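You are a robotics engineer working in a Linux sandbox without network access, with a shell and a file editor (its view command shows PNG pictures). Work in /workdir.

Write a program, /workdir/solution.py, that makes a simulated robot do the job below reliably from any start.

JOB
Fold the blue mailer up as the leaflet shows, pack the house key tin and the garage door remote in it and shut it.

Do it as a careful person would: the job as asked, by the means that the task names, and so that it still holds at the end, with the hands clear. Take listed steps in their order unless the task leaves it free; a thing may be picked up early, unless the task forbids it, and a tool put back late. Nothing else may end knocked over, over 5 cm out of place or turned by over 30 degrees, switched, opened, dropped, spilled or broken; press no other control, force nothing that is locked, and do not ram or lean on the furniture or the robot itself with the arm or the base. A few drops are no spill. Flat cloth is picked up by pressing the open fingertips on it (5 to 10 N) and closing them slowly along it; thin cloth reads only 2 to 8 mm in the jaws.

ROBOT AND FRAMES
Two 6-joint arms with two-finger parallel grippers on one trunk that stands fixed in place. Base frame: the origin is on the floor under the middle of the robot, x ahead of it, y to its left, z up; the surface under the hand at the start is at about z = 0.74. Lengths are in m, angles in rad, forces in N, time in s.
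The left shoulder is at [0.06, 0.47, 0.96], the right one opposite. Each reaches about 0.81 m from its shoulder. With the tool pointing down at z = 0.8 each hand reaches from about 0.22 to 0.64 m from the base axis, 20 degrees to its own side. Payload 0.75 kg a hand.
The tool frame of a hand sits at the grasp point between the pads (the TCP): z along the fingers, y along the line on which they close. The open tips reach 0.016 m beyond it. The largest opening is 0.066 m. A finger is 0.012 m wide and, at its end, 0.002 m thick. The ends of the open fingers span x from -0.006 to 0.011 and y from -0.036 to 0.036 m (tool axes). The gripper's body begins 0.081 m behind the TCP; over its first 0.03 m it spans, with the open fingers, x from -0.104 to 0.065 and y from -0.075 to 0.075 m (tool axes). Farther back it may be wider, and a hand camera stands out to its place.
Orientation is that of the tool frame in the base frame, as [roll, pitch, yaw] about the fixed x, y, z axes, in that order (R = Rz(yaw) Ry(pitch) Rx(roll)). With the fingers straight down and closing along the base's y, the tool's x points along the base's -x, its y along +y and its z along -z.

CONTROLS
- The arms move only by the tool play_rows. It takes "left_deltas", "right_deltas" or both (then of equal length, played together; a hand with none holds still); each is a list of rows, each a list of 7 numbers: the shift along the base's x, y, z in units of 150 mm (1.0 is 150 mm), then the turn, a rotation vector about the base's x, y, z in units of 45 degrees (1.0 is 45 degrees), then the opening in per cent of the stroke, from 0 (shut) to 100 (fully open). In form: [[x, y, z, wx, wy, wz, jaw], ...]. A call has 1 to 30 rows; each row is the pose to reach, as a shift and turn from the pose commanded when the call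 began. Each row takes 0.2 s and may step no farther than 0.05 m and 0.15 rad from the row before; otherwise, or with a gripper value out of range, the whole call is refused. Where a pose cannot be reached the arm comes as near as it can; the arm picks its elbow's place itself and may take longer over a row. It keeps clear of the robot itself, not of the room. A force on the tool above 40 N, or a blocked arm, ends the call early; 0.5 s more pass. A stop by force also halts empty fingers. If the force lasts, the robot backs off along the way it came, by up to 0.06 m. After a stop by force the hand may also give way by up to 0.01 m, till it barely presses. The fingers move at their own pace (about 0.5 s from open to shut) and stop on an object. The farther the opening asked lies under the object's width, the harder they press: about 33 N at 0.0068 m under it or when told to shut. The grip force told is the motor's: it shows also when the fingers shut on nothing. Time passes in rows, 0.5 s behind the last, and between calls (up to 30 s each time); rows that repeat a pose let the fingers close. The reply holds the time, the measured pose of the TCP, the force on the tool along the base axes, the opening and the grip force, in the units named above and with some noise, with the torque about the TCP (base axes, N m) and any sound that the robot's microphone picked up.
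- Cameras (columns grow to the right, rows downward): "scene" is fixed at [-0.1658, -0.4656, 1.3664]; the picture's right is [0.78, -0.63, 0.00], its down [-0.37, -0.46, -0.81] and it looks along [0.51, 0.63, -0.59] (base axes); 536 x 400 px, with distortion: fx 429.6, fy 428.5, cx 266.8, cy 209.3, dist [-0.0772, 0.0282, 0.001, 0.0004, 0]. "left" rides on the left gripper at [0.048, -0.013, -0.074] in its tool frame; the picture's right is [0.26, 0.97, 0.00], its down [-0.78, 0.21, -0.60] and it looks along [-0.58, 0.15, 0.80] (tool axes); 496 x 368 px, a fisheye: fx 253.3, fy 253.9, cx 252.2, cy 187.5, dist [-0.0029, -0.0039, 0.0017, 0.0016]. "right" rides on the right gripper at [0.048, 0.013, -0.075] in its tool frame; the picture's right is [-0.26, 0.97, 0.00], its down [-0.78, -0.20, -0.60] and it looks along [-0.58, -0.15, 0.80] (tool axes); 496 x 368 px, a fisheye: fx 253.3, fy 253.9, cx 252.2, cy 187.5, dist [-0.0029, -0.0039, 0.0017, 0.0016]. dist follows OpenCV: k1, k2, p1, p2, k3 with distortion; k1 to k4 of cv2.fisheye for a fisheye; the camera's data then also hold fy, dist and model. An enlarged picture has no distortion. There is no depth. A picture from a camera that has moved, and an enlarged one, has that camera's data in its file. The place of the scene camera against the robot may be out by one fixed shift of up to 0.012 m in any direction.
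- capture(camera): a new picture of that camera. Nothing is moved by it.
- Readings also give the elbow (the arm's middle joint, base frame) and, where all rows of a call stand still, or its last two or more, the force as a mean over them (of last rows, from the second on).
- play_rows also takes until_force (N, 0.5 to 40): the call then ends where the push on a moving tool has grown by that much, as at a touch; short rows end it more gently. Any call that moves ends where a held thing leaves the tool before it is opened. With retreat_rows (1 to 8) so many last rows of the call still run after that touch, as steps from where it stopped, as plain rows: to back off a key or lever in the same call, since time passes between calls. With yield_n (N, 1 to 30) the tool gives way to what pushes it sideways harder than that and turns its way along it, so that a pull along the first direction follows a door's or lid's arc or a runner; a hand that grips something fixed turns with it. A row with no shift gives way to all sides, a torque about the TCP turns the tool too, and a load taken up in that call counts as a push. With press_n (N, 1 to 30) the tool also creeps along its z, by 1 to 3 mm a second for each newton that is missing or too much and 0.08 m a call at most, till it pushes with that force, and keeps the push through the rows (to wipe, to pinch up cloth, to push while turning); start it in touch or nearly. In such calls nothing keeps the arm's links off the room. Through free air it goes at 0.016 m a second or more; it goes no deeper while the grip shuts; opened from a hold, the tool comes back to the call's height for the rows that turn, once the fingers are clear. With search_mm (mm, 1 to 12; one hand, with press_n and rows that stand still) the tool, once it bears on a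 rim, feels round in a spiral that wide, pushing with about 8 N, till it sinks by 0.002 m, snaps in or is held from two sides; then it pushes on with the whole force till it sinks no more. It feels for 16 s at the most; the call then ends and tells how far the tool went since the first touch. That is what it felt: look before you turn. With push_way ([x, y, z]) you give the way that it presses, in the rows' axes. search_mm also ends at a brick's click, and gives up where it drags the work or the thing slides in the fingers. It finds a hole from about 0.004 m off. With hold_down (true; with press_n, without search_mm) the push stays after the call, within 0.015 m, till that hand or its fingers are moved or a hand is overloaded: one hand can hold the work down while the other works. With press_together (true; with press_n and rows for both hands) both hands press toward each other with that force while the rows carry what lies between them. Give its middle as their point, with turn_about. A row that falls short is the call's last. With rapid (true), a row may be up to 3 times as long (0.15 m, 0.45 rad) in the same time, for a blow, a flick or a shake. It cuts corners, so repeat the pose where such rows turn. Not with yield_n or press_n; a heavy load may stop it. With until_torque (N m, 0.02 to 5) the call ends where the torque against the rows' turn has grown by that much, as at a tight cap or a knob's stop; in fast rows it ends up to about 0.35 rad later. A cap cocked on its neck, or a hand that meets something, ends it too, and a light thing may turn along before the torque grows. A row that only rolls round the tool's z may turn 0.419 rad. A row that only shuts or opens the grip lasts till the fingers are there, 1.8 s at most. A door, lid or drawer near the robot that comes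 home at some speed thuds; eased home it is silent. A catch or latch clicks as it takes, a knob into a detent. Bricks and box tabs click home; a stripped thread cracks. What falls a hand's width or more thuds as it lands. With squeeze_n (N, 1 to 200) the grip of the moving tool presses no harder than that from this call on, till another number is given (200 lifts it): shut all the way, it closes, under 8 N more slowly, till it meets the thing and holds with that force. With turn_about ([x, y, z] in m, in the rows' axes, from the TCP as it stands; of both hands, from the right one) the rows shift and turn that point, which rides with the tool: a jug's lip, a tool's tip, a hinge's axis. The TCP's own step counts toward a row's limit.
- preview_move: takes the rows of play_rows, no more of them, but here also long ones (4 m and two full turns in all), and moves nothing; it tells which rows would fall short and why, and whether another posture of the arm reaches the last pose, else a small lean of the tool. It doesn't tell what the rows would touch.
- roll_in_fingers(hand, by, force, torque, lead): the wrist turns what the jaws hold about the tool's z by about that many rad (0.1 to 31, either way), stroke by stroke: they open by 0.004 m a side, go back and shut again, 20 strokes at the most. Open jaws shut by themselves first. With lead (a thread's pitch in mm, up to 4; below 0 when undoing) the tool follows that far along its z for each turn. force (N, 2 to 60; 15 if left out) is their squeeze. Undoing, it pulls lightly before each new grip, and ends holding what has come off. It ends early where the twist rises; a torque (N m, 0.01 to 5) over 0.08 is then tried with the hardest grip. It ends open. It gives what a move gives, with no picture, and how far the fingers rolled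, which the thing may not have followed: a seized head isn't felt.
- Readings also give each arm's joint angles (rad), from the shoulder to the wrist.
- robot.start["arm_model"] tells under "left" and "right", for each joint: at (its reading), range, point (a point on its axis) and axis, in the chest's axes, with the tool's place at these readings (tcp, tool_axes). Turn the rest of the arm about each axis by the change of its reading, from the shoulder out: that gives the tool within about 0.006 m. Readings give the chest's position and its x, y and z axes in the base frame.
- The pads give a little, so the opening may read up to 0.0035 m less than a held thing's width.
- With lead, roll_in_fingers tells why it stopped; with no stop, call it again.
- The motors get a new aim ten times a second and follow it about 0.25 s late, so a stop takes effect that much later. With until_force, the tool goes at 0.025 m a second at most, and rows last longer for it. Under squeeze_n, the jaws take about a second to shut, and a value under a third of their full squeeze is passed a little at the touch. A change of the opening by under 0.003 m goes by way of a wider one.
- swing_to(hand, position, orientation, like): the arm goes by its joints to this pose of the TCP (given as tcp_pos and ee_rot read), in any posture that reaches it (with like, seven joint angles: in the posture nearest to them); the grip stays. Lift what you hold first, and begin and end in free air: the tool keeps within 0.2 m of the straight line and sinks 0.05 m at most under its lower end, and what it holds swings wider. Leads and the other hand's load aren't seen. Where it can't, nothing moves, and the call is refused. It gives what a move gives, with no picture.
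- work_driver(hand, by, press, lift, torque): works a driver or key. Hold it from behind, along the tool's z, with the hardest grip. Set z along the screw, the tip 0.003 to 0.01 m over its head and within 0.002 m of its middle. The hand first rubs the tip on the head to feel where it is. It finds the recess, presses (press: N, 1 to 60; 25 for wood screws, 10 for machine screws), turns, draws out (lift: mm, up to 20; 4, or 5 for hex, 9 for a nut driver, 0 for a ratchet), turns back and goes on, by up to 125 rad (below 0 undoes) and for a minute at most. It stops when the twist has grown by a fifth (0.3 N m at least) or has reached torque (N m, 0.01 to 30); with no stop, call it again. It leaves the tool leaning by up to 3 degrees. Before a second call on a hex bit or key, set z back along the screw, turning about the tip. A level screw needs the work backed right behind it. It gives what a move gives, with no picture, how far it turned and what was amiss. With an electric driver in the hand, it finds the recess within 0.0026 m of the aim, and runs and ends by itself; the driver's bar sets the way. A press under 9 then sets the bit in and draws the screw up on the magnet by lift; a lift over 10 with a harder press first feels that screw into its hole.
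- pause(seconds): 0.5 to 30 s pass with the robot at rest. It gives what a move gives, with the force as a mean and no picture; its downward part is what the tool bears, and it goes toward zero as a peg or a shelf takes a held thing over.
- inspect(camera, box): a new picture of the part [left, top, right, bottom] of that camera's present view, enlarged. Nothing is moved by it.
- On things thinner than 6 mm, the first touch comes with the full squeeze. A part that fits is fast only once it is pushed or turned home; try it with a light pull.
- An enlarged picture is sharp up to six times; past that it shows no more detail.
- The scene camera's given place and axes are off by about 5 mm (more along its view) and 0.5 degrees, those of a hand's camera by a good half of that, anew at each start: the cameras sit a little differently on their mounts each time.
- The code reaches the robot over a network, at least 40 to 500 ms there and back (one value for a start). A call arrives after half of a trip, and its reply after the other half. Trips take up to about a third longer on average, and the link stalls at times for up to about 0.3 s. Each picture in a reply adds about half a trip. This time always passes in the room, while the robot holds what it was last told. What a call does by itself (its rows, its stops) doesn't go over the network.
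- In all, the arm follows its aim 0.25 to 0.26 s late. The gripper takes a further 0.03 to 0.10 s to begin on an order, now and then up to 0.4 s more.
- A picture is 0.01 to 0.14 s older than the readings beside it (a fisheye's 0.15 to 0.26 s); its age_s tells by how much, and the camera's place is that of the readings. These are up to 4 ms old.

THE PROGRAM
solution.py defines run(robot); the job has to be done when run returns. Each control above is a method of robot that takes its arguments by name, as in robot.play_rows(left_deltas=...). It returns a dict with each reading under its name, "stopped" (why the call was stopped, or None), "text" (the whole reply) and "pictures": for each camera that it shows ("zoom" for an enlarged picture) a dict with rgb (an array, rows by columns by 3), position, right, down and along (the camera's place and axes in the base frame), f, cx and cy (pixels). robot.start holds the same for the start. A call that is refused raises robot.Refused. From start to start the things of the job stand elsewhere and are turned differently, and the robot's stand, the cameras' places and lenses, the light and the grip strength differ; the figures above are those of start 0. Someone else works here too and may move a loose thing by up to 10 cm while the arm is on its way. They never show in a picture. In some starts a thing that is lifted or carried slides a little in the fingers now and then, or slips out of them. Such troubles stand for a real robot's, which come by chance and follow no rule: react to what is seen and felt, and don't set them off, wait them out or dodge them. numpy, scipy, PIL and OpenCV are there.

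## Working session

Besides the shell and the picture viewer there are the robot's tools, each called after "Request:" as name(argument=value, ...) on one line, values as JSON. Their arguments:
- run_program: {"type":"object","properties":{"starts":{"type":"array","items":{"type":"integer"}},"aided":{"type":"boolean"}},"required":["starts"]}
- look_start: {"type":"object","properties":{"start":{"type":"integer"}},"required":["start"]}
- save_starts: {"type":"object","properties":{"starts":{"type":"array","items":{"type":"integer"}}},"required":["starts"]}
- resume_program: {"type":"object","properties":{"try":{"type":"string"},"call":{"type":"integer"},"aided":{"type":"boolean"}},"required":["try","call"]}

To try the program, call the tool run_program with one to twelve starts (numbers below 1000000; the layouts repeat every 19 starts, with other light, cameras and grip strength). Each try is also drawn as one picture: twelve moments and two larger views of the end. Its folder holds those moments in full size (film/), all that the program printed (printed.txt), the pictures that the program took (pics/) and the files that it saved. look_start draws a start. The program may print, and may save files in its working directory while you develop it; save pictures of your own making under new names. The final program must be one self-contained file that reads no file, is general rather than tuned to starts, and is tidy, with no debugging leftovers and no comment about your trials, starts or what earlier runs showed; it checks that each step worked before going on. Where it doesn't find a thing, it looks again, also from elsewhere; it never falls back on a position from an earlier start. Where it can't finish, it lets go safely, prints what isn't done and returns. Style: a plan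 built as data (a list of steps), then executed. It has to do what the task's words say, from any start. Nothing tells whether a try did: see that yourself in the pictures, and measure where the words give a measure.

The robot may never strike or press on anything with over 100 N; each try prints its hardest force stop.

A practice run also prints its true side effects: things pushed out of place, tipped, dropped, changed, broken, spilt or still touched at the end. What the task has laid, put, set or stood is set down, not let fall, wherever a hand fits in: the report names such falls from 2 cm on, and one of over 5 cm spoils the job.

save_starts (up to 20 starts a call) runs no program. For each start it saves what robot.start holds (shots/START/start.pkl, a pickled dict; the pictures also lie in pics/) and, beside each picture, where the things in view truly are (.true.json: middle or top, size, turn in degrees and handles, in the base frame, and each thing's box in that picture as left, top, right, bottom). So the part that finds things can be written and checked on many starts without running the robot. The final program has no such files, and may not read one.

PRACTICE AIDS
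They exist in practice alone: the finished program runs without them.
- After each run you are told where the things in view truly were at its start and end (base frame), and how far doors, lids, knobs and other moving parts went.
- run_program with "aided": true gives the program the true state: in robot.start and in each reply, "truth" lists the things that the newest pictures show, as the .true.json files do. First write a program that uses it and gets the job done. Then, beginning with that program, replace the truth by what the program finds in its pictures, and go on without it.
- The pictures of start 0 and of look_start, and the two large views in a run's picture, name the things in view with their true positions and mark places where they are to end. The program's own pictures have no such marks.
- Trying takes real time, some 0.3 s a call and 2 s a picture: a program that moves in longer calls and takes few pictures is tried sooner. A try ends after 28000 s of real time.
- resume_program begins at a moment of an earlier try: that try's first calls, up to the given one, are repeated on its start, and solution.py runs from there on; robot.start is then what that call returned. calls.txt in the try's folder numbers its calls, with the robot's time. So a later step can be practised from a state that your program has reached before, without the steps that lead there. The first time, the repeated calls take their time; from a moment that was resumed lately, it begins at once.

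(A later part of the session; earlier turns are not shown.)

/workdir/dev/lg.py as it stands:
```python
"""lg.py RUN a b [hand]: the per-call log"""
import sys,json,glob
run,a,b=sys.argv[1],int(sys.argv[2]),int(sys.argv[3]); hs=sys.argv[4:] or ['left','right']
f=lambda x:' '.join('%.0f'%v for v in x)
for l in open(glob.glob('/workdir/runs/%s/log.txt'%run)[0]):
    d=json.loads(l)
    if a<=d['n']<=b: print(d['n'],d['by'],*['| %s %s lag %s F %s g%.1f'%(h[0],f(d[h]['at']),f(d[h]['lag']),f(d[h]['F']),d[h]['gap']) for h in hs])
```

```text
truly, parts that move: blue mailer right front ear turns from 90 (shut) to 0 (open) degrees: -0 at the start, -28.3 to 147.7 on the way, 89.4 at the end; blue mailer left lid wing turns from 90 (shut) to 0 (open) degrees: 0 at the start, -1.5 to 172 on the way, 103.3 at the end; blue mailer right outer wall turns from 90 (shut) to 0 (open) degrees: -0 at the start, -0.1 to 90.5 on the way, 89.5 at the end; blue mailer right wall top turns from 90 (shut) to 0 (open) degrees: -0 at the start, -0.1 to 92.5 on the way, 90.2 at the end; blue mailer front wall turns from 90 (shut) to 0 (open) degrees: 0 at the start, -1.1 to 147.2 on the way, 89.1 at the end; blue mailer right inner wall turns from 90 (shut) to 0 (open) degrees: -0 at the start, -0 to 109.7 on the way, 89.1 at the end; blue mailer left back ear turns from 90 (shut) to 0 (open) degrees: 0 at the start, -36.4 to 172 on the way, 89.4 at the end; blue mailer tuck flap turns from 90 (shut) to 0 (open) degrees: -0 at the start, -1.2 to 115.8 on the way, 87.9 at the end
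Could not shut the lid: injected G
t 888.5

start 60: the program ran to its end; ended at 927 s after 515 calls; force stops 0; side effects: none; picture: runs/073_start60/film.png
truly, at the start (base frame, m): blue mailer middle [0.362, 0.052, 0.741], turned -116.0 degrees; house key tin middle [0.369, 0.321, 0.748], turned -155.0 degrees; blue mailer inside top [0.366, 0.05, 0.743], turned -116.0 degrees; garage door remote middle [0.376, -0.263, 0.748], turned 91.0 degrees; blue mailer left front ear middle [0.34, 0.174, 0.741], turned to -0.0 degrees (shut 90.0, open 0.0); blue mailer left outer wall middle [0.412, 0.153, 0.741], turned to -0.0 degrees (shut 90.0, open 0.0); blue mailer left wall top middle [0.426, 0.182, 0.741], turned to -0.0 degrees (shut 90.0, open 0.0); blue mailer left inner wall middle [0.44, 0.21, 0.741], turned to -0.0 degrees (shut 90.0, open 0.0); blue mailer left back ear middle [0.473, 0.109, 0.741], turned to 0.0 degrees (shut 90.0, open 0.0); blue mailer front wall middle [0.295, 0.085, 0.741], turned to 0.0 degrees (shut 90.0, open 0.0); blue mailer back wall middle [0.43, 0.018, 0.741], turned to -0.0 degrees (shut 90.0, open 0.0); blue mailer left lid wing middle [0.537, 0.069, 0.741], turned to 0.0 degrees (shut 90.0, open 0.0); blue mailer right inner wall middle [0.284, -0.106, 0.741], turned to -0.0 degrees (shut 90.0, open 0.0); blue mailer right wall top middle [0.298, -0.078, 0.741], turned to -0.0 degrees (shut 90.0, open 0.0); blue mailer right front ear middle [0.252, -0.005, 0.741], turned to -0.0 degrees (shut 90.0, open 0.0); blue mailer right back ear middle [0.384, -0.071, 0.741], turned to 0.0 degrees (shut 90.0, open 0.0)
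truly, at the end (base frame, m): blue mailer middle [0.377, 0.014, 0.741], turned -105.0 degrees; house key tin middle [0.375, 0.014, 0.751], turned 78.0 degrees; blue mailer inside top [0.38, 0.013, 0.743], turned -105.0 degrees; garage door remote middle [0.373, 0.011, 0.767], turned 76.0 degrees; blue mailer right wall top middle [0.356, -0.064, 0.8], turned to 88.7 degrees (shut 90.0, open 0.0); blue mailer right front ear middle [0.33, -0.057, 0.769], turned to 89.4 degrees (shut 90.0, open 0.0); blue mailer right outer wall middle [0.355, -0.067, 0.771], turned to 89.5 degrees (shut 90.0, open 0.0); blue mailer right inner wall middle [0.357, -0.06, 0.771], turned to 90.6 degrees (shut 90.0, open 0.0); blue mailer right lid wing middle [0.361, -0.052, 0.777], turned to 103.2 degrees (shut 90.0, open 0.0); blue mailer left wall top middle [0.397, 0.091, 0.8], turned to 88.8 degrees (shut 90.0, open 0.0); blue mailer right back ear middle [0.381, -0.07, 0.768], turned to 89.4 degrees (shut 90.0, open 0.0); blue mailer left outer wall middle [0.398, 0.095, 0.771], turned to 89.5 degrees (shut 90.0, open 0.0); blue mailer left inner wall middle [0.396, 0.088, 0.771], turned to 90.5 degrees (shut 90.0, open 0.0); blue mailer left front ear middle [0.371, 0.098, 0.769], turned to 89.4 degrees (shut 90.0, open 0.0); blue mailer left lid wing middle [0.395, 0.078, 0.777], turned to 103.3 degrees (shut 90.0, open 0.0); blue mailer lid middle [0.377, 0.014, 0.797], turned to 91.6 degrees (shut 90.0, open 0.0)
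truly, parts that move: blue mailer left front ear turns from 90 (shut) to 0 (open) degrees: -0 at the start, -33.4 to 149.4 on the way, 89.4 at the end; blue mailer left outer wall turns from 90 (shut) to 0 (open) degrees: -0 at the start, -0.2 to 90.5 on the way, 89.5 at the end; blue mailer left wall top turns from 90 (shut) to 0 (open) degrees: -0 at the start, -0 to 94.1 on the way, 88.8 at the end; blue mailer left inner wall turns from 90 (shut) to 0 (open) degrees: -0 at the start, -0 to 109.8 on the way, 90.5 at the end; blue mailer left back ear turns from 90 (shut) to 0 (open) degrees: 0 at the start, -43.3 to 172 on the way, 89.4 at the end; blue mailer front wall turns from 90 (shut) to 0 (open) degrees: 0 at the start, -1 to 148.4 on the way, 89.1 at the end; blue mailer back wall turns from 90 (shut) to 0 (open) degrees: -0 at the start, -0.4 to 152.5 on the way, 91.3 at the end; blue mailer left lid wing turns from 90 (shut) to 0 (open) degrees: 0 at the start, -4.2 to 172 on the way, 103.3 at the end
Could not fold the left back ear in: the left back ear has not stayed in
Could not fold the wings in: injected D
t 926.6

start 61: the program ran to its end; ended at 914 s after 502 calls; force stops 0; side effects: none; picture: runs/073_start61/film.png
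truly, at the start (base frame, m): blue mailer middle [0.388, -0.001, 0.742], turned -45.0 degrees; house key tin middle [0.447, 0.299, 0.748], turned 156.0 degrees; blue mailer inside top [0.391, 0.002, 0.743], turned -45.0 degrees; garage door remote middle [0.399, -0.26, 0.748], turned -177.0 degrees; blue mailer right front ear middle [0.406, -0.124, 0.742], turned to -0.0 degrees (shut 90.0, open 0.0); blue mailer front wall middle [0.335, -0.054, 0.742], turned to -0.0 degrees (shut 90.0, open 0.0); blue mailer right outer wall middle [0.467, -0.081, 0.742], turned to -0.0 degrees (shut 90.0, open 0.0); blue mailer right wall top middle [0.49, -0.104, 0.742], turned to -0.0 degrees (shut 90.0, open 0.0); blue mailer left front ear middle [0.265, 0.018, 0.742], turned to -0.0 degrees (shut 90.0, open 0.0); blue mailer right inner wall middle [0.512, -0.126, 0.742], turned to -0.0 degrees (shut 90.0, open 0.0); blue mailer left back ear middle [0.371, 0.122, 0.742], turned to 0.0 degrees (shut 90.0, open 0.0); blue mailer left inner wall middle [0.264, 0.125, 0.742], turned to -0.0 degrees (shut 90.0, open 0.0); blue mailer left wall top middle [0.287, 0.102, 0.742], turned to -0.0 degrees (shut 90.0, open 0.0); blue mailer left outer wall middle [0.309, 0.079, 0.742], turned to -0.0 degrees (shut 90.0, open 0.0); blue mailer left lid wing middle [0.429, 0.17, 0.742], turned to -0.0 degrees (shut 90.0, open 0.0); blue mailer right back ear middle [0.511, -0.02, 0.742], turned to -0.0 degrees (shut 90.0, open 0.0)
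truly, at the end (base frame, m): blue mailer middle [0.446, 0.043, 0.741], turned -79.0 degrees; house key tin middle [0.44, 0.047, 0.751], turned 101.0 degrees; blue mailer inside top [0.45, 0.044, 0.743], turned -79.0 degrees; garage door remote middle [0.443, 0.04, 0.767], turned -81.0 degrees; blue mailer right wall top middle [0.461, -0.035, 0.799], turned to 90.5 degrees (shut 90.0, open 0.0); blue mailer right front ear middle [0.435, -0.04, 0.769], turned to 89.4 degrees (shut 90.0, open 0.0); blue mailer right outer wall middle [0.462, -0.039, 0.771], turned to 89.5 degrees (shut 90.0, open 0.0); blue mailer right inner wall middle [0.46, -0.032, 0.771], turned to 88.8 degrees (shut 90.0, open 0.0); blue mailer right lid wing middle [0.46, -0.022, 0.777], turned to 103.1 degrees (shut 90.0, open 0.0); blue mailer left wall top middle [0.431, 0.122, 0.799], turned to 91.5 degrees (shut 90.0, open 0.0); blue mailer right back ear middle [0.486, -0.031, 0.768], turned to 89.4 degrees (shut 90.0, open 0.0); blue mailer left outer wall middle [0.431, 0.126, 0.771], turned to 89.5 degrees (shut 90.0, open 0.0); blue mailer left front ear middle [0.405, 0.117, 0.769], turned to 89.4 degrees (shut 90.0, open 0.0); blue mailer left inner wall middle [0.432, 0.119, 0.771], turned to 87.7 degrees (shut 90.0, open 0.0); blue mailer left lid wing middle [0.435, 0.11, 0.777], turned to 103.2 degrees (shut 90.0, open 0.0); blue mailer lid middle [0.446, 0.043, 0.797], turned to 91.6 degrees (shut 90.0, open 0.0)
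truly, parts that move: blue mailer right front ear turns from 90 (shut) to 0 (open) degrees: -0 at the start, -31.8 to 150.7 on the way, 89.4 at the end; blue mailer front wall turns from 90 (shut) to 0 (open) degrees: -0 at the start, -1.2 to 148 on the way, 89.1 at the end; blue mailer right outer wall turns from 90 (shut) to 0 (open) degrees: -0 at the start, -0.5 to 90.5 on the way, 89.5 at the end; blue mailer right wall top turns from 90 (shut) to 0 (open) degrees: -0 at the start, -0 to 92.9 on the way, 90.5 at the end; blue mailer left front ear turns from 90 (shut) to 0 (open) degrees: -0 at the start, -87.2 to 149.5 on the way, 89.4 at the end; blue mailer right inner wall turns from 90 (shut) to 0 (open) degrees: -0 at the start, -0 to 110.4 on the way, 88.8 at the end; blue mailer left back ear turns from 90 (shut) to 0 (open) degrees: 0 at the start, -47.8 to 172 on the way, 89.4 at the end; blue mailer left inner wall turns from 90 (shut) to 0 (open) degrees: -0 at the start, -0 to 110.5 on the way, 87.7 at the end
Could not tuck the flap in: injected F
t 914.2

start 62: the program ran to its end; ended at 908 s after 508 calls; force stops 0; side effects: none; picture: runs/073_start62/film.png
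truly, at the start (base frame, m): blue mailer middle [0.311, 0.112, 0.741], turned -76.0 degrees; house key tin middle [0.419, 0.461, 0.748], turned 177.0 degrees; blue mailer inside top [0.315, 0.113, 0.743], turned -76.0 degrees; garage door remote middle [0.348, -0.242, 0.748], turned 40.0 degrees; blue mailer right wall top middle [0.346, -0.029, 0.741], turned to -0.0 degrees (shut 90.0, open 0.0); blue mailer right inner wall middle [0.354, -0.059, 0.741], turned to -0.0 degrees (shut 90.0, open 0.0); blue mailer right outer wall middle [0.338, 0.003, 0.741], turned to -0.0 degrees (shut 90.0, open 0.0); blue mailer right back ear middle [0.407, 0.033, 0.741], turned to 0.0 degrees (shut 90.0, open 0.0); blue mailer right front ear middle [0.264, -0.003, 0.741], turned to -0.0 degrees (shut 90.0, open 0.0); blue mailer right lid wing middle [0.478, 0.058, 0.741], turned to 0.0 degrees (shut 90.0, open 0.0); blue mailer left lid wing middle [0.433, 0.238, 0.741], turned to 0.0 degrees (shut 90.0, open 0.0); blue mailer back wall middle [0.384, 0.13, 0.741], turned to -0.0 degrees (shut 90.0, open 0.0); blue mailer front wall middle [0.238, 0.093, 0.741], turned to 0.0 degrees (shut 90.0, open 0.0); blue mailer left back ear middle [0.358, 0.227, 0.741], turned to 0.0 degrees (shut 90.0, open 0.0); blue mailer lid middle [0.456, 0.148, 0.741], turned to -0.0 degrees (shut 90.0, open 0.0); blue mailer left inner wall middle [0.267, 0.283, 0.741], turned to -0.0 degrees (shut 90.0, open 0.0)
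truly, at the end (base frame, m): blue mailer middle [0.389, 0.059, 0.741], turned -87.0 degrees; house key tin middle [0.384, 0.063, 0.751], turned 94.0 degrees; blue mailer inside top [0.393, 0.059, 0.743], turned -87.0 degrees; garage door remote middle [0.388, 0.059, 0.767], turned 92.0 degrees; blue mailer right wall top middle [0.393, -0.021, 0.799], turned to 91.8 degrees (shut 90.0, open 0.0); blue mailer right front ear middle [0.366, -0.022, 0.769], turned to 89.4 degrees (shut 90.0, open 0.0); blue mailer right outer wall middle [0.393, -0.024, 0.771], turned to 89.5 degrees (shut 90.0, open 0.0); blue mailer right inner wall middle [0.393, -0.017, 0.771], turned to 87.5 degrees (shut 90.0, open 0.0); blue mailer left wall top middle [0.385, 0.139, 0.799], turned to 91.9 degrees (shut 90.0, open 0.0); blue mailer right lid wing middle [0.394, -0.008, 0.777], turned to 103.2 degrees (shut 90.0, open 0.0); blue mailer right back ear middle [0.419, -0.02, 0.768], turned to 89.4 degrees (shut 90.0, open 0.0); blue mailer left outer wall middle [0.385, 0.143, 0.771], turned to 89.5 degrees (shut 90.0, open 0.0); blue mailer left inner wall middle [0.385, 0.135, 0.771], turned to 87.4 degrees (shut 90.0, open 0.0); blue mailer left front ear middle [0.358, 0.138, 0.769], turned to 89.4 degrees (shut 90.0, open 0.0); blue mailer left lid wing middle [0.387, 0.126, 0.777], turned to 103.2 degrees (shut 90.0, open 0.0); blue mailer lid middle [0.389, 0.059, 0.797], turned to 91.6 degrees (shut 90.0, open 0.0)
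truly, parts that move: blue mailer right wall top turns from 90 (shut) to 0 (open) degrees: -0 at the start, -0.5 to 97.8 on the way, 91.8 at the end; blue mailer right inner wall turns from 90 (shut) to 0 (open) degrees: -0 at the start, -0 to 112 on the way, 87.5 at the end; blue mailer right outer wall turns from 90 (shut) to 0 (open) degrees: -0 at the start, -0 to 90.5 on the way, 89.5 at the end; blue mailer right back ear turns from 90 (shut) to 0 (open) degrees: 0 at the start, -46.6 to 172 on the way, 89.4 at the end; blue mailer right front ear turns from 90 (shut) to 0 (open) degrees: -0 at the start, -42.9 to 149.7 on the way, 89.4 at the end; blue mailer right lid wing turns from 90 (shut) to 0 (open) degrees: 0 at the start, -4.4 to 172 on the way, 103.2 at the end; blue mailer left lid wing turns from 90 (shut) to 0 (open) degrees: 0 at the start, -1.4 to 172 on the way, 103.2 at the end; blue mailer back wall turns from 90 (shut) to 0 (open) degrees: -0 at the start, -0.7 to 153.4 on the way, 91.3 at the end
Could not shut the lid: injected G
t 908.0

start 63: the program ran to its end; ended at 1143 s after 510 calls; force stops 0; side effects: none; picture: runs/073_start63/film.png
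truly, at the start (base frame, m): blue mailer middle [0.411, 0.11, 0.741], turned -69.0 degrees; house key tin middle [0.483, 0.463, 0.748], turned 179.0 degrees; blue mailer inside top [0.415, 0.111, 0.743], turned -69.0 degrees; garage door remote middle [0.527, -0.255, 0.748], turned 33.0 degrees; blue mailer left wall top middle [0.36, 0.245, 0.741], turned to -0.0 degrees (shut 90.0, open 0.0); blue mailer left inner wall middle [0.348, 0.275, 0.741], turned to -0.0 degrees (shut 90.0, open 0.0); blue mailer left outer wall middle [0.371, 0.215, 0.741], turned to -0.0 degrees (shut 90.0, open 0.0); blue mailer left back ear middle [0.445, 0.23, 0.741], turned to 0.0 degrees (shut 90.0, open 0.0); blue mailer left front ear middle [0.307, 0.177, 0.741], turned to -0.0 degrees (shut 90.0, open 0.0); blue mailer right front ear middle [0.378, -0.01, 0.741], turned to -0.0 degrees (shut 90.0, open 0.0); blue mailer left lid wing middle [0.517, 0.25, 0.741], turned to 0.0 degrees (shut 90.0, open 0.0); blue mailer back wall middle [0.482, 0.137, 0.741], turned to -0.0 degrees (shut 90.0, open 0.0); blue mailer front wall middle [0.341, 0.083, 0.741], turned to 0.0 degrees (shut 90.0, open 0.0); blue mailer right outer wall middle [0.452, 0.005, 0.741], turned to -0.0 degrees (shut 90.0, open 0.0); blue mailer lid middle [0.551, 0.163, 0.741], turned to -0.0 degrees (shut 90.0, open 0.0); blue mailer right wall top middle [0.463, -0.025, 0.741], turned to -0.0 degrees (shut 90.0, open 0.0)
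truly, at the end (base frame, m): blue mailer middle [0.394, 0.014, 0.741], turned -95.0 degrees; house key tin middle [0.396, 0.017, 0.751], turned 86.0 degrees; blue mailer inside top [0.398, 0.014, 0.743], turned -95.0 degrees; garage door remote middle [0.396, 0.014, 0.767], turned 88.0 degrees; blue mailer right wall top middle [0.387, -0.065, 0.8], turned to 83.5 degrees (shut 90.0, open 0.0); blue mailer right front ear middle [0.36, -0.063, 0.769], turned to 89.4 degrees (shut 90.0, open 0.0); blue mailer right outer wall middle [0.387, -0.069, 0.771], turned to 89.5 degrees (shut 90.0, open 0.0); blue mailer right inner wall middle [0.387, -0.062, 0.772], turned to 95.7 degrees (shut 90.0, open 0.0); blue mailer left wall top middle [0.401, 0.094, 0.8], turned to 89.6 degrees (shut 90.0, open 0.0); blue mailer right lid wing middle [0.39, -0.053, 0.777], turned to 103.2 degrees (shut 90.0, open 0.0); blue mailer left outer wall middle [0.402, 0.098, 0.771], turned to 89.5 degrees (shut 90.0, open 0.0); blue mailer left inner wall middle [0.401, 0.09, 0.771], turned to 89.7 degrees (shut 90.0, open 0.0); blue mailer left back ear middle [0.427, 0.092, 0.768], turned to 89.4 degrees (shut 90.0, open 0.0); blue mailer left front ear middle [0.375, 0.097, 0.769], turned to 89.4 degrees (shut 90.0, open 0.0); blue mailer left lid wing middle [0.402, 0.081, 0.777], turned to 103.3 degrees (shut 90.0, open 0.0); blue mailer lid middle [0.394, 0.014, 0.797], turned to 91.7 degrees (shut 90.0, open 0.0)
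truly, parts that move: blue mailer left wall top turns from 90 (shut) to 0 (open) degrees: -0 at the start, -0 to 89.7 on the way, 89.6 at the end; blue mailer left inner wall turns from 90 (shut) to 0 (open) degrees: -0 at the start, -0 to 112.1 on the way, 89.7 at the end; blue mailer left outer wall turns from 90 (shut) to 0 (open) degrees: -0 at the start, -0 to 90.5 on the way, 89.5 at the end; blue mailer left back ear turns from 90 (shut) to 0 (open) degrees: 0 at the start, -36.5 to 172 on the way, 89.4 at the end; blue mailer left front ear turns from 90 (shut) to 0 (open) degrees: -0 at the start, -52.1 to 147.9 on the way, 89.4 at the end; blue mailer right front ear turns from 90 (shut) to 0 (open) degrees: -0 at the start, -96.2 to 149.2 on the way, 89.4 at the end; blue mailer left lid wing turns from 90 (shut) to 0 (open) degrees: 0 at the start, -7.2 to 172 on the way, 103.3 at the end; blue mailer back wall turns from 90 (shut) to 0 (open) degrees: -0 at the start, -0.6 to 150.5 on the way, 91.3 at the end
Could not fold the wings in: the right wing is not clamped on the lid
t 1142.6

start 64: the program ran to its end; ended at 892 s after 481 calls; force stops 0; side effects: none; picture: runs/073_start64/film.png
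truly, at the start (base frame, m): blue mailer middle [0.357, 0.106, 0.742], turned -113.0 degrees; house key tin middle [0.491, 0.293, 0.75], turned -102.0 degrees; blue mailer inside top [0.361, 0.104, 0.743], turned -113.0 degrees; garage door remote middle [0.457, -0.238, 0.748], turned 4.0 degrees; blue mailer right inner wall middle [0.288, -0.056, 0.742], turned to -0.0 degrees (shut 90.0, open 0.0); blue mailer right wall top middle [0.3, -0.028, 0.742], turned to -0.0 degrees (shut 90.0, open 0.0); blue mailer right back ear middle [0.386, -0.015, 0.741], turned to 0.0 degrees (shut 90.0, open 0.0); blue mailer right outer wall middle [0.313, 0.002, 0.742], turned to -0.0 degrees (shut 90.0, open 0.0); blue mailer right lid wing middle [0.458, -0.039, 0.741], turned to 0.0 degrees (shut 90.0, open 0.0); blue mailer left wall top middle [0.415, 0.239, 0.742], turned to -0.0 degrees (shut 90.0, open 0.0); blue mailer left inner wall middle [0.427, 0.268, 0.742], turned to -0.0 degrees (shut 90.0, open 0.0); blue mailer left outer wall middle [0.402, 0.209, 0.742], turned to 0.0 degrees (shut 90.0, open 0.0); blue mailer left front ear middle [0.329, 0.227, 0.742], turned to -0.0 degrees (shut 90.0, open 0.0); blue mailer right front ear middle [0.25, 0.043, 0.742], turned to -0.0 degrees (shut 90.0, open 0.0); blue mailer left back ear middle [0.465, 0.168, 0.741], turned to 0.0 degrees (shut 90.0, open 0.0); blue mailer back wall middle [0.427, 0.076, 0.741], turned to 0.0 degrees (shut 90.0, open 0.0)
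truly, at the end (base frame, m): blue mailer middle [0.39, 0.019, 0.741], turned -96.0 degrees; house key tin middle [0.389, 0.025, 0.751], turned -94.0 degrees; blue mailer inside top [0.394, 0.019, 0.743], turned -96.0 degrees; garage door remote middle [0.391, 0.021, 0.767], turned 85.0 degrees; blue mailer right wall top middle [0.382, -0.06, 0.799], turned to 91.9 degrees (shut 90.0, open 0.0); blue mailer right front ear middle [0.355, -0.058, 0.769], turned to 89.4 degrees (shut 90.0, open 0.0); blue mailer right outer wall middle [0.382, -0.064, 0.771], turned to 89.5 degrees (shut 90.0, open 0.0); blue mailer right inner wall middle [0.382, -0.057, 0.771], turned to 87.4 degrees (shut 90.0, open 0.0); blue mailer left wall top middle [0.399, 0.099, 0.799], turned to 91.9 degrees (shut 90.0, open 0.0); blue mailer right lid wing middle [0.385, -0.048, 0.777], turned to 103.2 degrees (shut 90.0, open 0.0); blue mailer right back ear middle [0.408, -0.063, 0.768], turned to 89.4 degrees (shut 90.0, open 0.0); blue mailer left outer wall middle [0.399, 0.102, 0.771], turned to 89.5 degrees (shut 90.0, open 0.0); blue mailer left inner wall middle [0.398, 0.095, 0.771], turned to 87.4 degrees (shut 90.0, open 0.0); blue mailer left front ear middle [0.372, 0.102, 0.769], turned to 89.4 degrees (shut 90.0, open 0.0); blue mailer left lid wing middle [0.399, 0.086, 0.777], turned to 103.2 degrees (shut 90.0, open 0.0); blue mailer lid middle [0.391, 0.019, 0.797], turned to 91.6 degrees (shut 90.0, open 0.0)
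truly, parts that move: blue mailer right inner wall turns from 90 (shut) to 0 (open) degrees: -0 at the start, -0 to 110 on the way, 87.4 at the end; blue mailer right wall top turns from 90 (shut) to 0 (open) degrees: -0 at the start, -0 to 98.1 on the way, 91.9 at the end; blue mailer right back ear turns from 90 (shut) to 0 (open) degrees: 0 at the start, -60.1 to 172 on the way, 89.4 at the end; blue mailer right outer wall turns from 90 (shut) to 0 (open) degrees: -0 at the start, -2.1 to 90.5 on the way, 89.5 at the end; blue mailer right lid wing turns from 90 (shut) to 0 (open) degrees: 0 at the start, -4.2 to 172 on the way, 103.2 at the end; blue mailer left wall top turns from 90 (shut) to 0 (open) degrees: -0 at the start, -0 to 98.5 on the way, 91.9 at the end; blue mailer left inner wall turns from 90 (shut) to 0 (open) degrees: -0 at the start, -0 to 109.4 on the way, 87.4 at the end; blue mailer left outer wall turns from 90 (shut) to 0 (open) degrees: 0 at the start, 0 to 90.5 on the way, 89.5 at the end
t 892.0

start 65: the program ran to its end; ended at 956 s after 484 calls; force stops 0; side effects: none; picture: runs/073_start65/film.png
truly, at the start (base frame, m): blue mailer middle [0.422, 0.102, 0.741], turned -66.0 degrees; house key tin middle [0.505, 0.338, 0.748], turned 42.0 degrees; blue mailer inside top [0.426, 0.104, 0.743], turned -66.0 degrees; garage door remote middle [0.447, -0.245, 0.748], turned 59.0 degrees; blue mailer right front ear middle [0.395, -0.019, 0.741], turned to -0.0 degrees (shut 90.0, open 0.0); blue mailer front wall middle [0.354, 0.072, 0.741], turned to 0.0 degrees (shut 90.0, open 0.0); blue mailer right outer wall middle [0.468, -0.001, 0.741], turned to -0.0 degrees (shut 90.0, open 0.0);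 blue mailer right wall top middle [0.481, -0.03, 0.741], turned to -0.0 degrees (shut 90.0, open 0.0); blue mailer right inner wall middle [0.494, -0.059, 0.741], turned to -0.0 degrees (shut 90.0, open 0.0); blue mailer left lid wing middle [0.521, 0.248, 0.741], turned to 0.0 degrees (shut 90.0, open 0.0); blue mailer left back ear middle [0.449, 0.224, 0.741], turned to 0.0 degrees (shut 90.0, open 0.0); blue mailer left inner wall middle [0.351, 0.263, 0.741], turned to -0.0 degrees (shut 90.0, open 0.0); blue mailer left wall top middle [0.364, 0.235, 0.741], turned to -0.0 degrees (shut 90.0, open 0.0); blue mailer left outer wall middle [0.377, 0.205, 0.741], turned to -0.0 degrees (shut 90.0, open 0.0); blue mailer right back ear middle [0.531, 0.041, 0.741], turned to 0.0 degrees (shut 90.0, open 0.0); blue mailer lid middle [0.559, 0.163, 0.741], turned to -0.0 degrees (shut 90.0, open 0.0)
truly, at the end (base frame, m): blue mailer middle [0.387, 0.008, 0.741], turned -96.0 degrees; house key tin middle [0.382, 0.013, 0.751], turned -96.0 degrees; blue mailer inside top [0.391, 0.008, 0.743], turned -96.0 degrees; garage door remote middle [0.38, 0.007, 0.767], turned 85.0 degrees; blue mailer right wall top middle [0.379, -0.072, 0.799], turned to 91.6 degrees (shut 90.0, open 0.0); blue mailer right front ear middle [0.352, -0.069, 0.769], turned to 89.4 degrees (shut 90.0, open 0.0); blue mailer right outer wall middle [0.379, -0.075, 0.771], turned to 89.5 degrees (shut 90.0, open 0.0); blue mailer right inner wall middle [0.379, -0.068, 0.771], turned to 87.7 degrees (shut 90.0, open 0.0); blue mailer right lid wing middle [0.382, -0.059, 0.777], turned to 103.2 degrees (shut 90.0, open 0.0); blue mailer left wall top middle [0.396, 0.088, 0.799], turned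 to 91.7 degrees (shut 90.0, open 0.0); blue mailer right back ear middle [0.405, -0.074, 0.769], turned to 89.4 degrees (shut 90.0, open 0.0); blue mailer left outer wall middle [0.396, 0.091, 0.771], turned to 89.5 degrees (shut 90.0, open 0.0); blue mailer left inner wall middle [0.395, 0.084, 0.771], turned to 87.6 degrees (shut 90.0, open 0.0); blue mailer left front ear middle [0.369, 0.091, 0.769], turned to 89.4 degrees (shut 90.0, open 0.0); blue mailer left lid wing middle [0.396, 0.075, 0.777], turned to 103.3 degrees (shut 90.0, open 0.0); blue mailer lid middle [0.388, 0.008, 0.797], turned to 91.9 degrees (shut 90.0, open 0.0)
truly, parts that move: blue mailer right front ear turns from 90 (shut) to 0 (open) degrees: -0 at the start, -40.5 to 148.7 on the way, 89.4 at the end; blue mailer front wall turns from 90 (shut) to 0 (open) degrees: 0 at the start, -2.1 to 150.2 on the way, 89.1 at the end; blue mailer right outer wall turns from 90 (shut) to 0 (open) degrees: -0 at the start, -0.1 to 90.6 on the way, 89.5 at the end; blue mailer right wall top turns from 90 (shut) to 0 (open) degrees: -0 at the start, -0.1 to 94.6 on the way, 91.6 at the end; blue mailer right inner wall turns from 90 (shut) to 0 (open) degrees: -0 at the start, -0 to 110.2 on the way, 87.7 at the end; blue mailer left lid wing turns from 90 (shut) to 0 (open) degrees: 0 at the start, -1.3 to 172 on the way, 103.3 at the end; blue mailer left back ear turns from 90 (shut) to 0 (open) degrees: 0 at the start, -42 to 172 on the way, 89.4 at the end; blue mailer left inner wall turns from 90 (shut) to 0 (open) degrees: -0 at the start, -0 to 108.3 on the way, 87.6 at the end
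t 956.2

start 66: the program ran to its end; ended at 1014 s after 532 calls; force stops 0; side effects: none; picture: runs/073_start66/film.png
truly, at the start (base frame, m): blue mailer middle [0.345, 0.101, 0.741], turned -62.0 degrees; house key tin middle [0.365, 0.397, 0.748], turned -152.0 degrees; blue mailer inside top [0.348, 0.103, 0.743], turned -62.0 degrees; garage door remote middle [0.459, -0.232, 0.748], turned -95.0 degrees; blue mailer left lid wing middle [0.432, 0.254, 0.741], turned to 0.0 degrees (shut 90.0, open 0.0); blue mailer right front ear middle [0.327, -0.022, 0.741], turned to -0.0 degrees (shut 90.0, open 0.0); blue mailer right inner wall middle [0.429, -0.054, 0.741], turned to -0.0 degrees (shut 90.0, open 0.0); blue mailer right wall top middle [0.414, -0.027, 0.741], turned to -0.0 degrees (shut 90.0, open 0.0); blue mailer left back ear middle [0.363, 0.224, 0.741], turned to 0.0 degrees (shut 90.0, open 0.0); blue mailer right outer wall middle [0.398, 0.002, 0.741], turned to -0.0 degrees (shut 90.0, open 0.0); blue mailer lid middle [0.476, 0.172, 0.741], turned to -0.0 degrees (shut 90.0, open 0.0); blue mailer tuck flap middle [0.538, 0.205, 0.741], turned to -0.0 degrees (shut 90.0, open 0.0); blue mailer back wall middle [0.411, 0.137, 0.741], turned to -0.0 degrees (shut 90.0, open 0.0); blue mailer left outer wall middle [0.291, 0.2, 0.741], turned to -0.0 degrees (shut 90.0, open 0.0); blue mailer left wall top middle [0.276, 0.229, 0.741], turned to -0.0 degrees (shut 90.0, open 0.0); blue mailer front wall middle [0.279, 0.065, 0.741], turned to 0.0 degrees (shut 90.0, open 0.0)
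truly, at the end (base frame, m): blue mailer middle [0.389, 0.014, 0.741], turned -100.0 degrees; house key tin middle [0.387, 0.02, 0.751], turned 79.0 degrees; blue mailer inside top [0.393, 0.013, 0.743], turned -100.0 degrees; garage door remote middle [0.384, 0.017, 0.767], turned -101.0 degrees; blue mailer right wall top middle [0.375, -0.065, 0.8], turned to 88.5 degrees (shut 90.0, open 0.0); blue mailer right front ear middle [0.349, -0.061, 0.769], turned to 89.4 degrees (shut 90.0, open 0.0); blue mailer right outer wall middle [0.375, -0.068, 0.771], turned to 89.5 degrees (shut 90.0, open 0.0); blue mailer right inner wall middle [0.376, -0.061, 0.772], turned to 90.8 degrees (shut 90.0, open 0.0); blue mailer right lid wing middle [0.379, -0.053, 0.777], turned to 103.2 degrees (shut 90.0, open 0.0); blue mailer left wall top middle [0.402, 0.093, 0.8], turned to 88.8 degrees (shut 90.0, open 0.0); blue mailer right back ear middle [0.401, -0.069, 0.768], turned to 89.4 degrees (shut 90.0, open 0.0); blue mailer left outer wall middle [0.403, 0.096, 0.771], turned to 89.5 degrees (shut 90.0, open 0.0); blue mailer left inner wall middle [0.402, 0.089, 0.771], turned to 90.5 degrees (shut 90.0, open 0.0); blue mailer left front ear middle [0.376, 0.097, 0.769], turned to 89.4 degrees (shut 90.0, open 0.0); blue mailer left lid wing middle [0.402, 0.08, 0.777], turned to 103.3 degrees (shut 90.0, open 0.0); blue mailer lid middle [0.389, 0.014, 0.797], turned to 91.6 degrees (shut 90.0, open 0.0)
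truly, parts that move: blue mailer left lid wing turns from 90 (shut) to 0 (open) degrees: 0 at the start, -2 to 172 on the way, 103.3 at the end; blue mailer right front ear turns from 90 (shut) to 0 (open) degrees: -0 at the start, -60.2 to 148.2 on the way, 89.4 at the end; blue mailer right inner wall turns from 90 (shut) to 0 (open) degrees: -0 at the start, -0 to 111.2 on the way, 90.8 at the end; blue mailer right wall top turns from 90 (shut) to 0 (open) degrees: -0 at the start, -0.6 to 90.5 on the way, 88.5 at the end; blue mailer left back ear turns from 90 (shut) to 0 (open) degrees: 0 at the start, -32.3 to 172 on the way, 89.4 at the end; blue mailer right outer wall turns from 90 (shut) to 0 (open) degrees: -0 at the start, -0 to 90.6 on the way, 89.5 at the end; blue mailer lid turns from 90 (shut) to 0 (open) degrees: -0 at the start, -105.4 to 96.6 on the way, 91.6 at the end; blue mailer tuck flap turns from 90 (shut) to 0 (open) degrees: -0 at the start, -0.6 to 114.8 on the way, 87.9 at the end
Could not fold the left back ear in: the left back ear has not stayed in
Could not fold the left front ear in: the left front ear has not stayed in
t 1013.9

start 67: the program ran to its end; ended at 905 s after 492 calls; force stops 0; side effects: none; picture: runs/073_start67/film.png
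truly, at the start (base frame, m): blue mailer middle [0.409, 0.117, 0.742], turned -93.0 degrees; house key tin middle [0.368, 0.359, 0.75], turned -38.0 degrees; blue mailer inside top [0.413, 0.116, 0.743], turned -93.0 degrees; garage door remote middle [0.395, -0.259, 0.748], turned 34.0 degrees; blue mailer right inner wall middle [0.401, -0.06, 0.742], turned to -0.0 degrees (shut 90.0, open 0.0); blue mailer right wall top middle [0.403, -0.028, 0.742], turned to -0.0 degrees (shut 90.0, open 0.0); blue mailer left outer wall middle [0.414, 0.229, 0.742], turned to 0.0 degrees (shut 90.0, open 0.0); blue mailer left wall top middle [0.416, 0.261, 0.742], turned to -0.0 degrees (shut 90.0, open 0.0); blue mailer right front ear middle [0.331, 0.02, 0.742], turned to -0.0 degrees (shut 90.0, open 0.0); blue mailer right outer wall middle [0.404, 0.004, 0.742], turned to -0.0 degrees (shut 90.0, open 0.0); blue mailer left inner wall middle [0.417, 0.293, 0.741], turned to -0.0 degrees (shut 90.0, open 0.0); blue mailer left front ear middle [0.34, 0.22, 0.742], turned to -0.0 degrees (shut 90.0, open 0.0); blue mailer left back ear middle [0.488, 0.213, 0.742], turned to 0.0 degrees (shut 90.0, open 0.0); blue mailer right back ear middle [0.479, 0.013, 0.742], turned to -0.0 degrees (shut 90.0, open 0.0); blue mailer front wall middle [0.334, 0.12, 0.742], turned to 0.0 degrees (shut 90.0, open 0.0); blue mailer back wall middle [0.485, 0.113, 0.742], turned to -0.0 degrees (shut 90.0, open 0.0)
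truly, at the end (base frame, m): blue mailer middle [0.395, 0.017, 0.741], turned -98.0 degrees; house key tin middle [0.394, 0.021, 0.751], turned -97.0 degrees; blue mailer inside top [0.399, 0.016, 0.743], turned -98.0 degrees; garage door remote middle [0.391, 0.016, 0.767], turned 83.0 degrees; blue mailer right wall top middle [0.383, -0.062, 0.8], turned to 84.3 degrees (shut 90.0, open 0.0); blue mailer right front ear middle [0.358, -0.059, 0.768], turned to 89.4 degrees (shut 90.0, open 0.0); blue mailer right outer wall middle [0.383, -0.066, 0.771], turned to 89.5 degrees (shut 90.0, open 0.0); blue mailer right inner wall middle [0.384, -0.059, 0.772], turned to 95.0 degrees (shut 90.0, open 0.0); blue mailer left wall top middle [0.406, 0.096, 0.8], turned to 88.0 degrees (shut 90.0, open 0.0); blue mailer right lid wing middle [0.389, -0.05, 0.777], turned to 103.2 degrees (shut 90.0, open 0.0); blue mailer right back ear middle [0.41, -0.066, 0.769], turned to 89.4 degrees (shut 90.0, open 0.0); blue mailer left outer wall middle [0.406, 0.1, 0.771], turned to 89.5 degrees (shut 90.0, open 0.0); blue mailer left inner wall middle [0.405, 0.093, 0.772], turned to 91.3 degrees (shut 90.0, open 0.0); blue mailer left front ear middle [0.38, 0.1, 0.768], turned to 89.4 degrees (shut 90.0, open 0.0); blue mailer left lid wing middle [0.408, 0.083, 0.777], turned to 103.3 degrees (shut 90.0, open 0.0); blue mailer lid middle [0.397, 0.017, 0.797], turned to 93.6 degrees (shut 90.0, open 0.0)
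truly, parts that move: blue mailer right inner wall turns from 90 (shut) to 0 (open) degrees: -0 at the start, -0 to 112.2 on the way, 95 at the end; blue mailer right wall top turns from 90 (shut) to 0 (open) degrees: -0 at the start, -0.4 to 88.7 on the way, 84.3 at the end; blue mailer left outer wall turns from 90 (shut) to 0 (open) degrees: 0 at the start, -3.2 to 90.5 on the way, 89.5 at the end; blue mailer left wall top turns from 90 (shut) to 0 (open) degrees: -0 at the start, -0 to 89.5 on the way, 88 at the end; blue mailer right front ear turns from 90 (shut) to 0 (open) degrees: -0 at the start, -49 to 149.2 on the way, 89.4 at the end; blue mailer right outer wall turns from 90 (shut) to 0 (open) degrees: -0 at the start, -0.1 to 90.5 on the way, 89.5 at the end; blue mailer left inner wall turns from 90 (shut) to 0 (open) degrees: -0 at the start, -0 to 109.9 on the way, 91.3 at the end; blue mailer left front ear turns from 90 (shut) to 0 (open) degrees: -0 at the start, -85.1 to 149.1 on the way, 89.4 at the end
Could not clear the remote out of the way: the garage door remote has slipped out
t 904.5

start 68: the program ran to its end; ended at 1173 s after 547 calls; force stops 0; side effects: none; picture: runs/073_start68/film.png
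truly, at the start (base frame, m): blue mailer middle [0.37, 0.053, 0.741], turned -97.0 degrees; house key tin middle [0.443, 0.358, 0.748], turned 157.0 degrees; blue mailer inside top [0.373, 0.052, 0.743], turned -97.0 degrees; garage door remote middle [0.381, -0.262, 0.748], turned -5.0 degrees; blue mailer left inner wall middle [0.39, 0.228, 0.741], turned to -0.0 degrees (shut 90.0, open 0.0); blue mailer left wall top middle [0.387, 0.197, 0.741], turned to -0.0 degrees (shut 90.0, open 0.0); blue mailer left outer wall middle [0.383, 0.164, 0.741], turned to -0.0 degrees (shut 90.0, open 0.0); blue mailer left front ear middle [0.308, 0.161, 0.741], turned to -0.0 degrees (shut 90.0, open 0.0); blue mailer left back ear middle [0.455, 0.143, 0.741], turned to 0.0 degrees (shut 90.0, open 0.0); blue mailer front wall middle [0.295, 0.062, 0.741], turned to 0.0 degrees (shut 90.0, open 0.0); blue mailer left lid wing middle [0.529, 0.127, 0.741], turned to 0.0 degrees (shut 90.0, open 0.0); blue mailer back wall middle [0.445, 0.044, 0.741], turned to -0.0 degrees (shut 90.0, open 0.0); blue mailer right front ear middle [0.284, -0.038, 0.741], turned to -0.0 degrees (shut 90.0, open 0.0); blue mailer right outer wall middle [0.356, -0.059, 0.741], turned to -0.0 degrees (shut 90.0, open 0.0); blue mailer right wall top middle [0.353, -0.091, 0.741], turned to -0.0 degrees (shut 90.0, open 0.0); blue mailer lid middle [0.518, 0.035, 0.741], turned to -0.0 degrees (shut 90.0, open 0.0)
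truly, at the end (base frame, m): blue mailer middle [0.402, 0.008, 0.741], turned -96.0 degrees; house key tin middle [0.403, 0.01, 0.751], turned 85.0 degrees; blue mailer inside top [0.405, 0.008, 0.743], turned -96.0 degrees; garage door remote middle [0.399, 0.01, 0.767], turned 83.0 degrees; blue mailer right wall top middle [0.394, -0.071, 0.799], turned to 90.6 degrees (shut 90.0, open 0.0); blue mailer right front ear middle [0.367, -0.069, 0.769], turned to 89.4 degrees (shut 90.0, open 0.0); blue mailer right outer wall middle [0.393, -0.075, 0.771], turned to 89.5 degrees (shut 90.0, open 0.0); blue mailer right inner wall middle [0.394, -0.068, 0.771], turned to 88.7 degrees (shut 90.0, open 0.0); blue mailer right lid wing middle [0.396, -0.059, 0.777], turned to 103.2 degrees (shut 90.0, open 0.0); blue mailer left wall top middle [0.409, 0.088, 0.799], turned to 93.1 degrees (shut 90.0, open 0.0); blue mailer left outer wall middle [0.41, 0.091, 0.771], turned to 89.5 degrees (shut 90.0, open 0.0); blue mailer left inner wall middle [0.409, 0.084, 0.771], turned to 86.2 degrees (shut 90.0, open 0.0); blue mailer left lid wing middle [0.41, 0.075, 0.777], turned to 103.2 degrees (shut 90.0, open 0.0); blue mailer lid middle [0.402, 0.008, 0.797], turned to 91.6 degrees (shut 90.0, open 0.0); blue mailer front wall middle [0.355, 0.013, 0.77], turned to 89.1 degrees (shut 90.0, open 0.0); blue mailer tuck flap middle [0.358, 0.013, 0.769], turned to 87.9 degrees (shut 90.0, open 0.0)
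truly, parts that move: blue mailer left inner wall turns from 90 (shut) to 0 (open) degrees: -0 at the start, -0 to 112.3 on the way, 86.2 at the end; blue mailer left wall top turns from 90 (shut) to 0 (open) degrees: -0 at the start, -0 to 93.6 on the way, 93.1 at the end; blue mailer left outer wall turns from 90 (shut) to 0 (open) degrees: -0 at the start, -0 to 90.5 on the way, 89.5 at the end; blue mailer left front ear turns from 90 (shut) to 0 (open) degrees: -0 at the start, -45.1 to 141.5 on the way, 89.4 at the end; blue mailer left back ear turns from 90 (shut) to 0 (open) degrees: 0 at the start, -36.6 to 172 on the way, 89.4 at the end; blue mailer front wall turns from 90 (shut) to 0 (open) degrees: 0 at the start, 0 to 151.4 on the way, 89.1 at the end; blue mailer left lid wing turns from 90 (shut) to 0 (open) degrees: 0 at the start, -3.4 to 172 on the way, 103.2 at the end; blue mailer back wall turns from 90 (shut) to 0 (open) degrees: -0 at the start, -0 to 150.5 on the way, 91.3 at the end
Could not fold the left front ear in: the left front ear has not stayed in
Could not fold the wings in: the right wing is not clamped on the lid
t 1172.8
```

```bash
cd /workdir; for s in 63 68; do sed -n '/== 13/,/!!/p' runs/073_start$s/dev.txt | head -8| cut -c1-200; grep "TRUE fail13" runs/073_start$s/dev.txt; n=$(grep "TRUE fail13" runs/073_start$s/dev.txt | head -1 | sed 's/#\([0-9]*\).*/\1/'); python3 dev/lg.py 073_start$s $((n-11)) $n; done; python3 - <<'E'
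import json,glob
f=lambda x:' '.join('%3.0f'%v for v in x)
for r in sorted(glob.glob('runs/073_start*')):
    L=[json.loads(l) for l in open(r+'/log.txt')]; o=''
    for i,d in enumerate(L):
        if d['by']=='clamp_wing':
            for h,g in (('right','left'),):
                if 20<d[h]['gap']<28 and L[i-1][h]['gap']>40: o+=' | %s from %s at %s lag %s other %s'%(h[0],f(L[i-1][h]['at']),f(d[h]['at']),f(d[h]['lag']),f(d[g]['lag']))
    print(r[5:8],r[-2:],o[:165])
E
```

```text
== 13 fold_wings #355 t807
#359 v51 settle m0.01 373 11 -9 lid=-54
#363 v52 raise_lid m0.02 375 11 -9 lid=-57
#372 v53 raise_lid m0.01 374 16 -11 lid=2
!! Trouble('the right wing is not clamped on the lid') [('fold_wings', 1338), ('clamp_wing', 1621), ('clamp_wing', 1315)]
== 13 fold_wings #392 t880
#395 v54 find_lid m0.00 383 32 -15 lid=-11 LW=11 RW=102 flap=2
#399 v55 settle m0.00 382 32 -15 lid=-9
#385 TRUE fail13 LBE=89 LW=27 lid=8 RW=172
374 turn_wing | l 55 97 115 lag 2 1 3 F 1 1 6 g2.0 | r 68 -119 147 lag -0 -1 1 F -4 -3 -0 g30.1
375 turn_wing | l 55 97 115 lag 2 1 3 F -1 0 6 g1.9 | r 63 -102 116 lag -2 -0 1 F -4 -3 0 g30.1
376 pinch | l 54 97 115 lag 2 1 3 F 0 3 5 g1.9 | r 64 -102 115 lag -1 0 -0 F -2 -7 2 g1.9
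377 turn_wing | l 53 96 115 lag 0 -0 3 F 0 1 6 g1.9 | r 41 -60 120 lag 2 -3 0 F -3 -10 2 g2.0
378 turn_wing | l 53 96 115 lag 0 -0 3 F 0 -1 6 g1.9 | r 42 -88 120 lag 3 -1 1 F 3 7 0 g2.0
379 turn_wing | l 53 96 115 lag 0 -0 3 F 1 1 5 g1.9 | r 40 -90 119 lag 1 -2 -0 F 2 4 0 g29.7
380 turn_wing | l 53 96 115 lag 0 -0 3 F 1 1 6 g1.9 | r 26 -100 157 lag -1 -2 -4 F 2 3 -2 g29.7
381 clamp_wing | l 53 96 115 lag 0 -0 3 F 0 1 5 g1.9 | r 70 -148 143 lag 4 2 7 F 3 2 -1 g47.5
382 clamp_wing | l 53 96 115 lag 0 -0 3 F 1 -0 5 g1.9 | r 59 -113 114 lag -5 -0 -3 F -2 -3 2 g47.5
383 clamp_wing | l 64 112 113 lag 11 16 2 F -2 16 2 g1.9 | r 79 -58 113 lag 18 -13 -4 F -1 -23 6 g24.2
384 clamp_wing | l 62 108 114 lag 9 12 2 F 0 8 6 g1.9 | r 68 -51 113 lag 4 -4 -9 F -2 -7 -3 g3.0
== 13 fold_wings #392 t847
#396 v53 settle m0.01 375(371) 9 -9 lid=-58
#400 v54 raise_lid m0.03 373 10 -9 lid=-57
#409 v55 raise_lid m0.01 374 12 -11 lid=2
!! Trouble('the right wing is not clamped on the lid') [('fold_wings', 1338), ('clamp_wing', 1621), ('clamp_wing', 1315)]
== 13 fold_wings #429 t919
#432 v56 find_lid m0.00 374 44 -5 lid=-13 LW=13 RW=103(62) flap=4
#436 v57 settle m0.01 375 45 -5 lid=-14 RW=102(62)
#422 TRUE fail13 LBE=89 LW=27 lid=6 RW=93
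411 turn_wing | l 51 97 117 lag 3 -1 4 F 1 1 6 g1.9 | r 61 -117 146 lag -2 1 -1 F -2 -3 1 g30.1
412 turn_wing | l 51 97 117 lag 3 -1 4 F 0 0 5 g1.9 | r 58 -102 114 lag -2 0 -2 F -2 -3 -0 g30.1
413 pinch | l 51 97 117 lag 2 -1 4 F -1 1 6 g1.9 | r 58 -101 114 lag -2 1 -2 F -1 -4 1 g1.8
414 turn_wing | l 50 96 116 lag 2 -2 4 F -1 1 5 g2.0 | r 35 -59 118 lag 1 -2 -1 F -2 -8 2 g1.8
415 turn_wing | l 50 97 116 lag 2 -1 4 F -0 0 6 g1.9 | r 35 -87 119 lag 1 -0 -0 F 4 5 -1 g1.8
416 turn_wing | l 50 97 116 lag 2 -1 4 F 0 1 4 g1.9 | r 35 -88 119 lag 0 -0 -0 F 2 4 -2 g29.8
417 turn_wing | l 50 97 116 lag 2 -1 4 F 0 1 6 g1.9 | r 18 -100 154 lag -3 -2 -6 F 2 4 -2 g29.8
418 clamp_wing | l 50 97 116 lag 2 -1 4 F 0 0 5 g1.9 | r 64 -148 145 lag 3 3 8 F 4 3 -1 g47.8
419 clamp_wing | l 51 97 116 lag 2 -1 4 F 1 -1 5 g1.9 | r 58 -112 114 lag -1 -0 -4 F -3 -3 1 g47.8
420 clamp_wing | l 61 113 116 lag 13 15 3 F -1 15 3 g1.9 | r 70 -58 114 lag 14 -14 -4 F -1 -22 6 g24.7
421 clamp_wing | l 62 114 115 lag 14 16 3 F 0 12 6 g1.9 | r 66 -58 114 lag 6 -11 -9 F -1 -12 -4 g0.3
073 57  | r from  59 -113 115 at  58 -46 114 lag  -1  -1  -4 other  -0  -0   1 | r from  68 -85 117 at  76 -46 110 lag  -1  -1  -3 other   2   1   1
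073 58  | r from  57 -111 114 at  58 -47 113 lag  -0  -3  -4 other   2  -0   2
073 59  | r from  56 -113 106 at  59 -46 114 lag   1  -1  -3 other   1   0   2
073 60  | r from  61 -112 109 at  58 -46 113 lag  -0  -2  -5 other   1  -0   1 | r from  69 -85 116 at  77 -47 109 lag  -0  -2  -4 other  -0   1  -2
073 61  | r from  59 -111 117 at  58 -47 113 lag   0  -3  -5 other   2  -1   2
073 62  | r from  56 -113 112 at  57 -46 113 lag   2  -2  -4 other  -0  -0   0
073 63  | r from  59 -113 114 at  79 -58 113 lag  18 -13  -4 other  11  16   2 | r from  52 -89 119 at  58 -44 114 lag  -2   0  -3 other   0  -1  -0
073 64  | r from  61 -113 116 at  56 -46 113 lag  -2  -1  -5 other  -1   1   0
073 65  | r from  58 -112 116 at  58 -47 117 lag   1  -3  -1 other  -0  -2   1
073 66  | r from  60 -110 117 at  58 -48 116 lag  -0  -3  -2 other   0  -4  -0
073 67  | r from  59 -114 107 at  61 -44 113 lag   0  -0  -4 other   2  -1   2
073 68  | r from  58 -112 114 at  70 -58 114 lag  14 -14  -4 other  13  15   3 | r from  46 -89 119 at  56 -46 113 lag   1  -2  -5 other  -2  -0  -1
```

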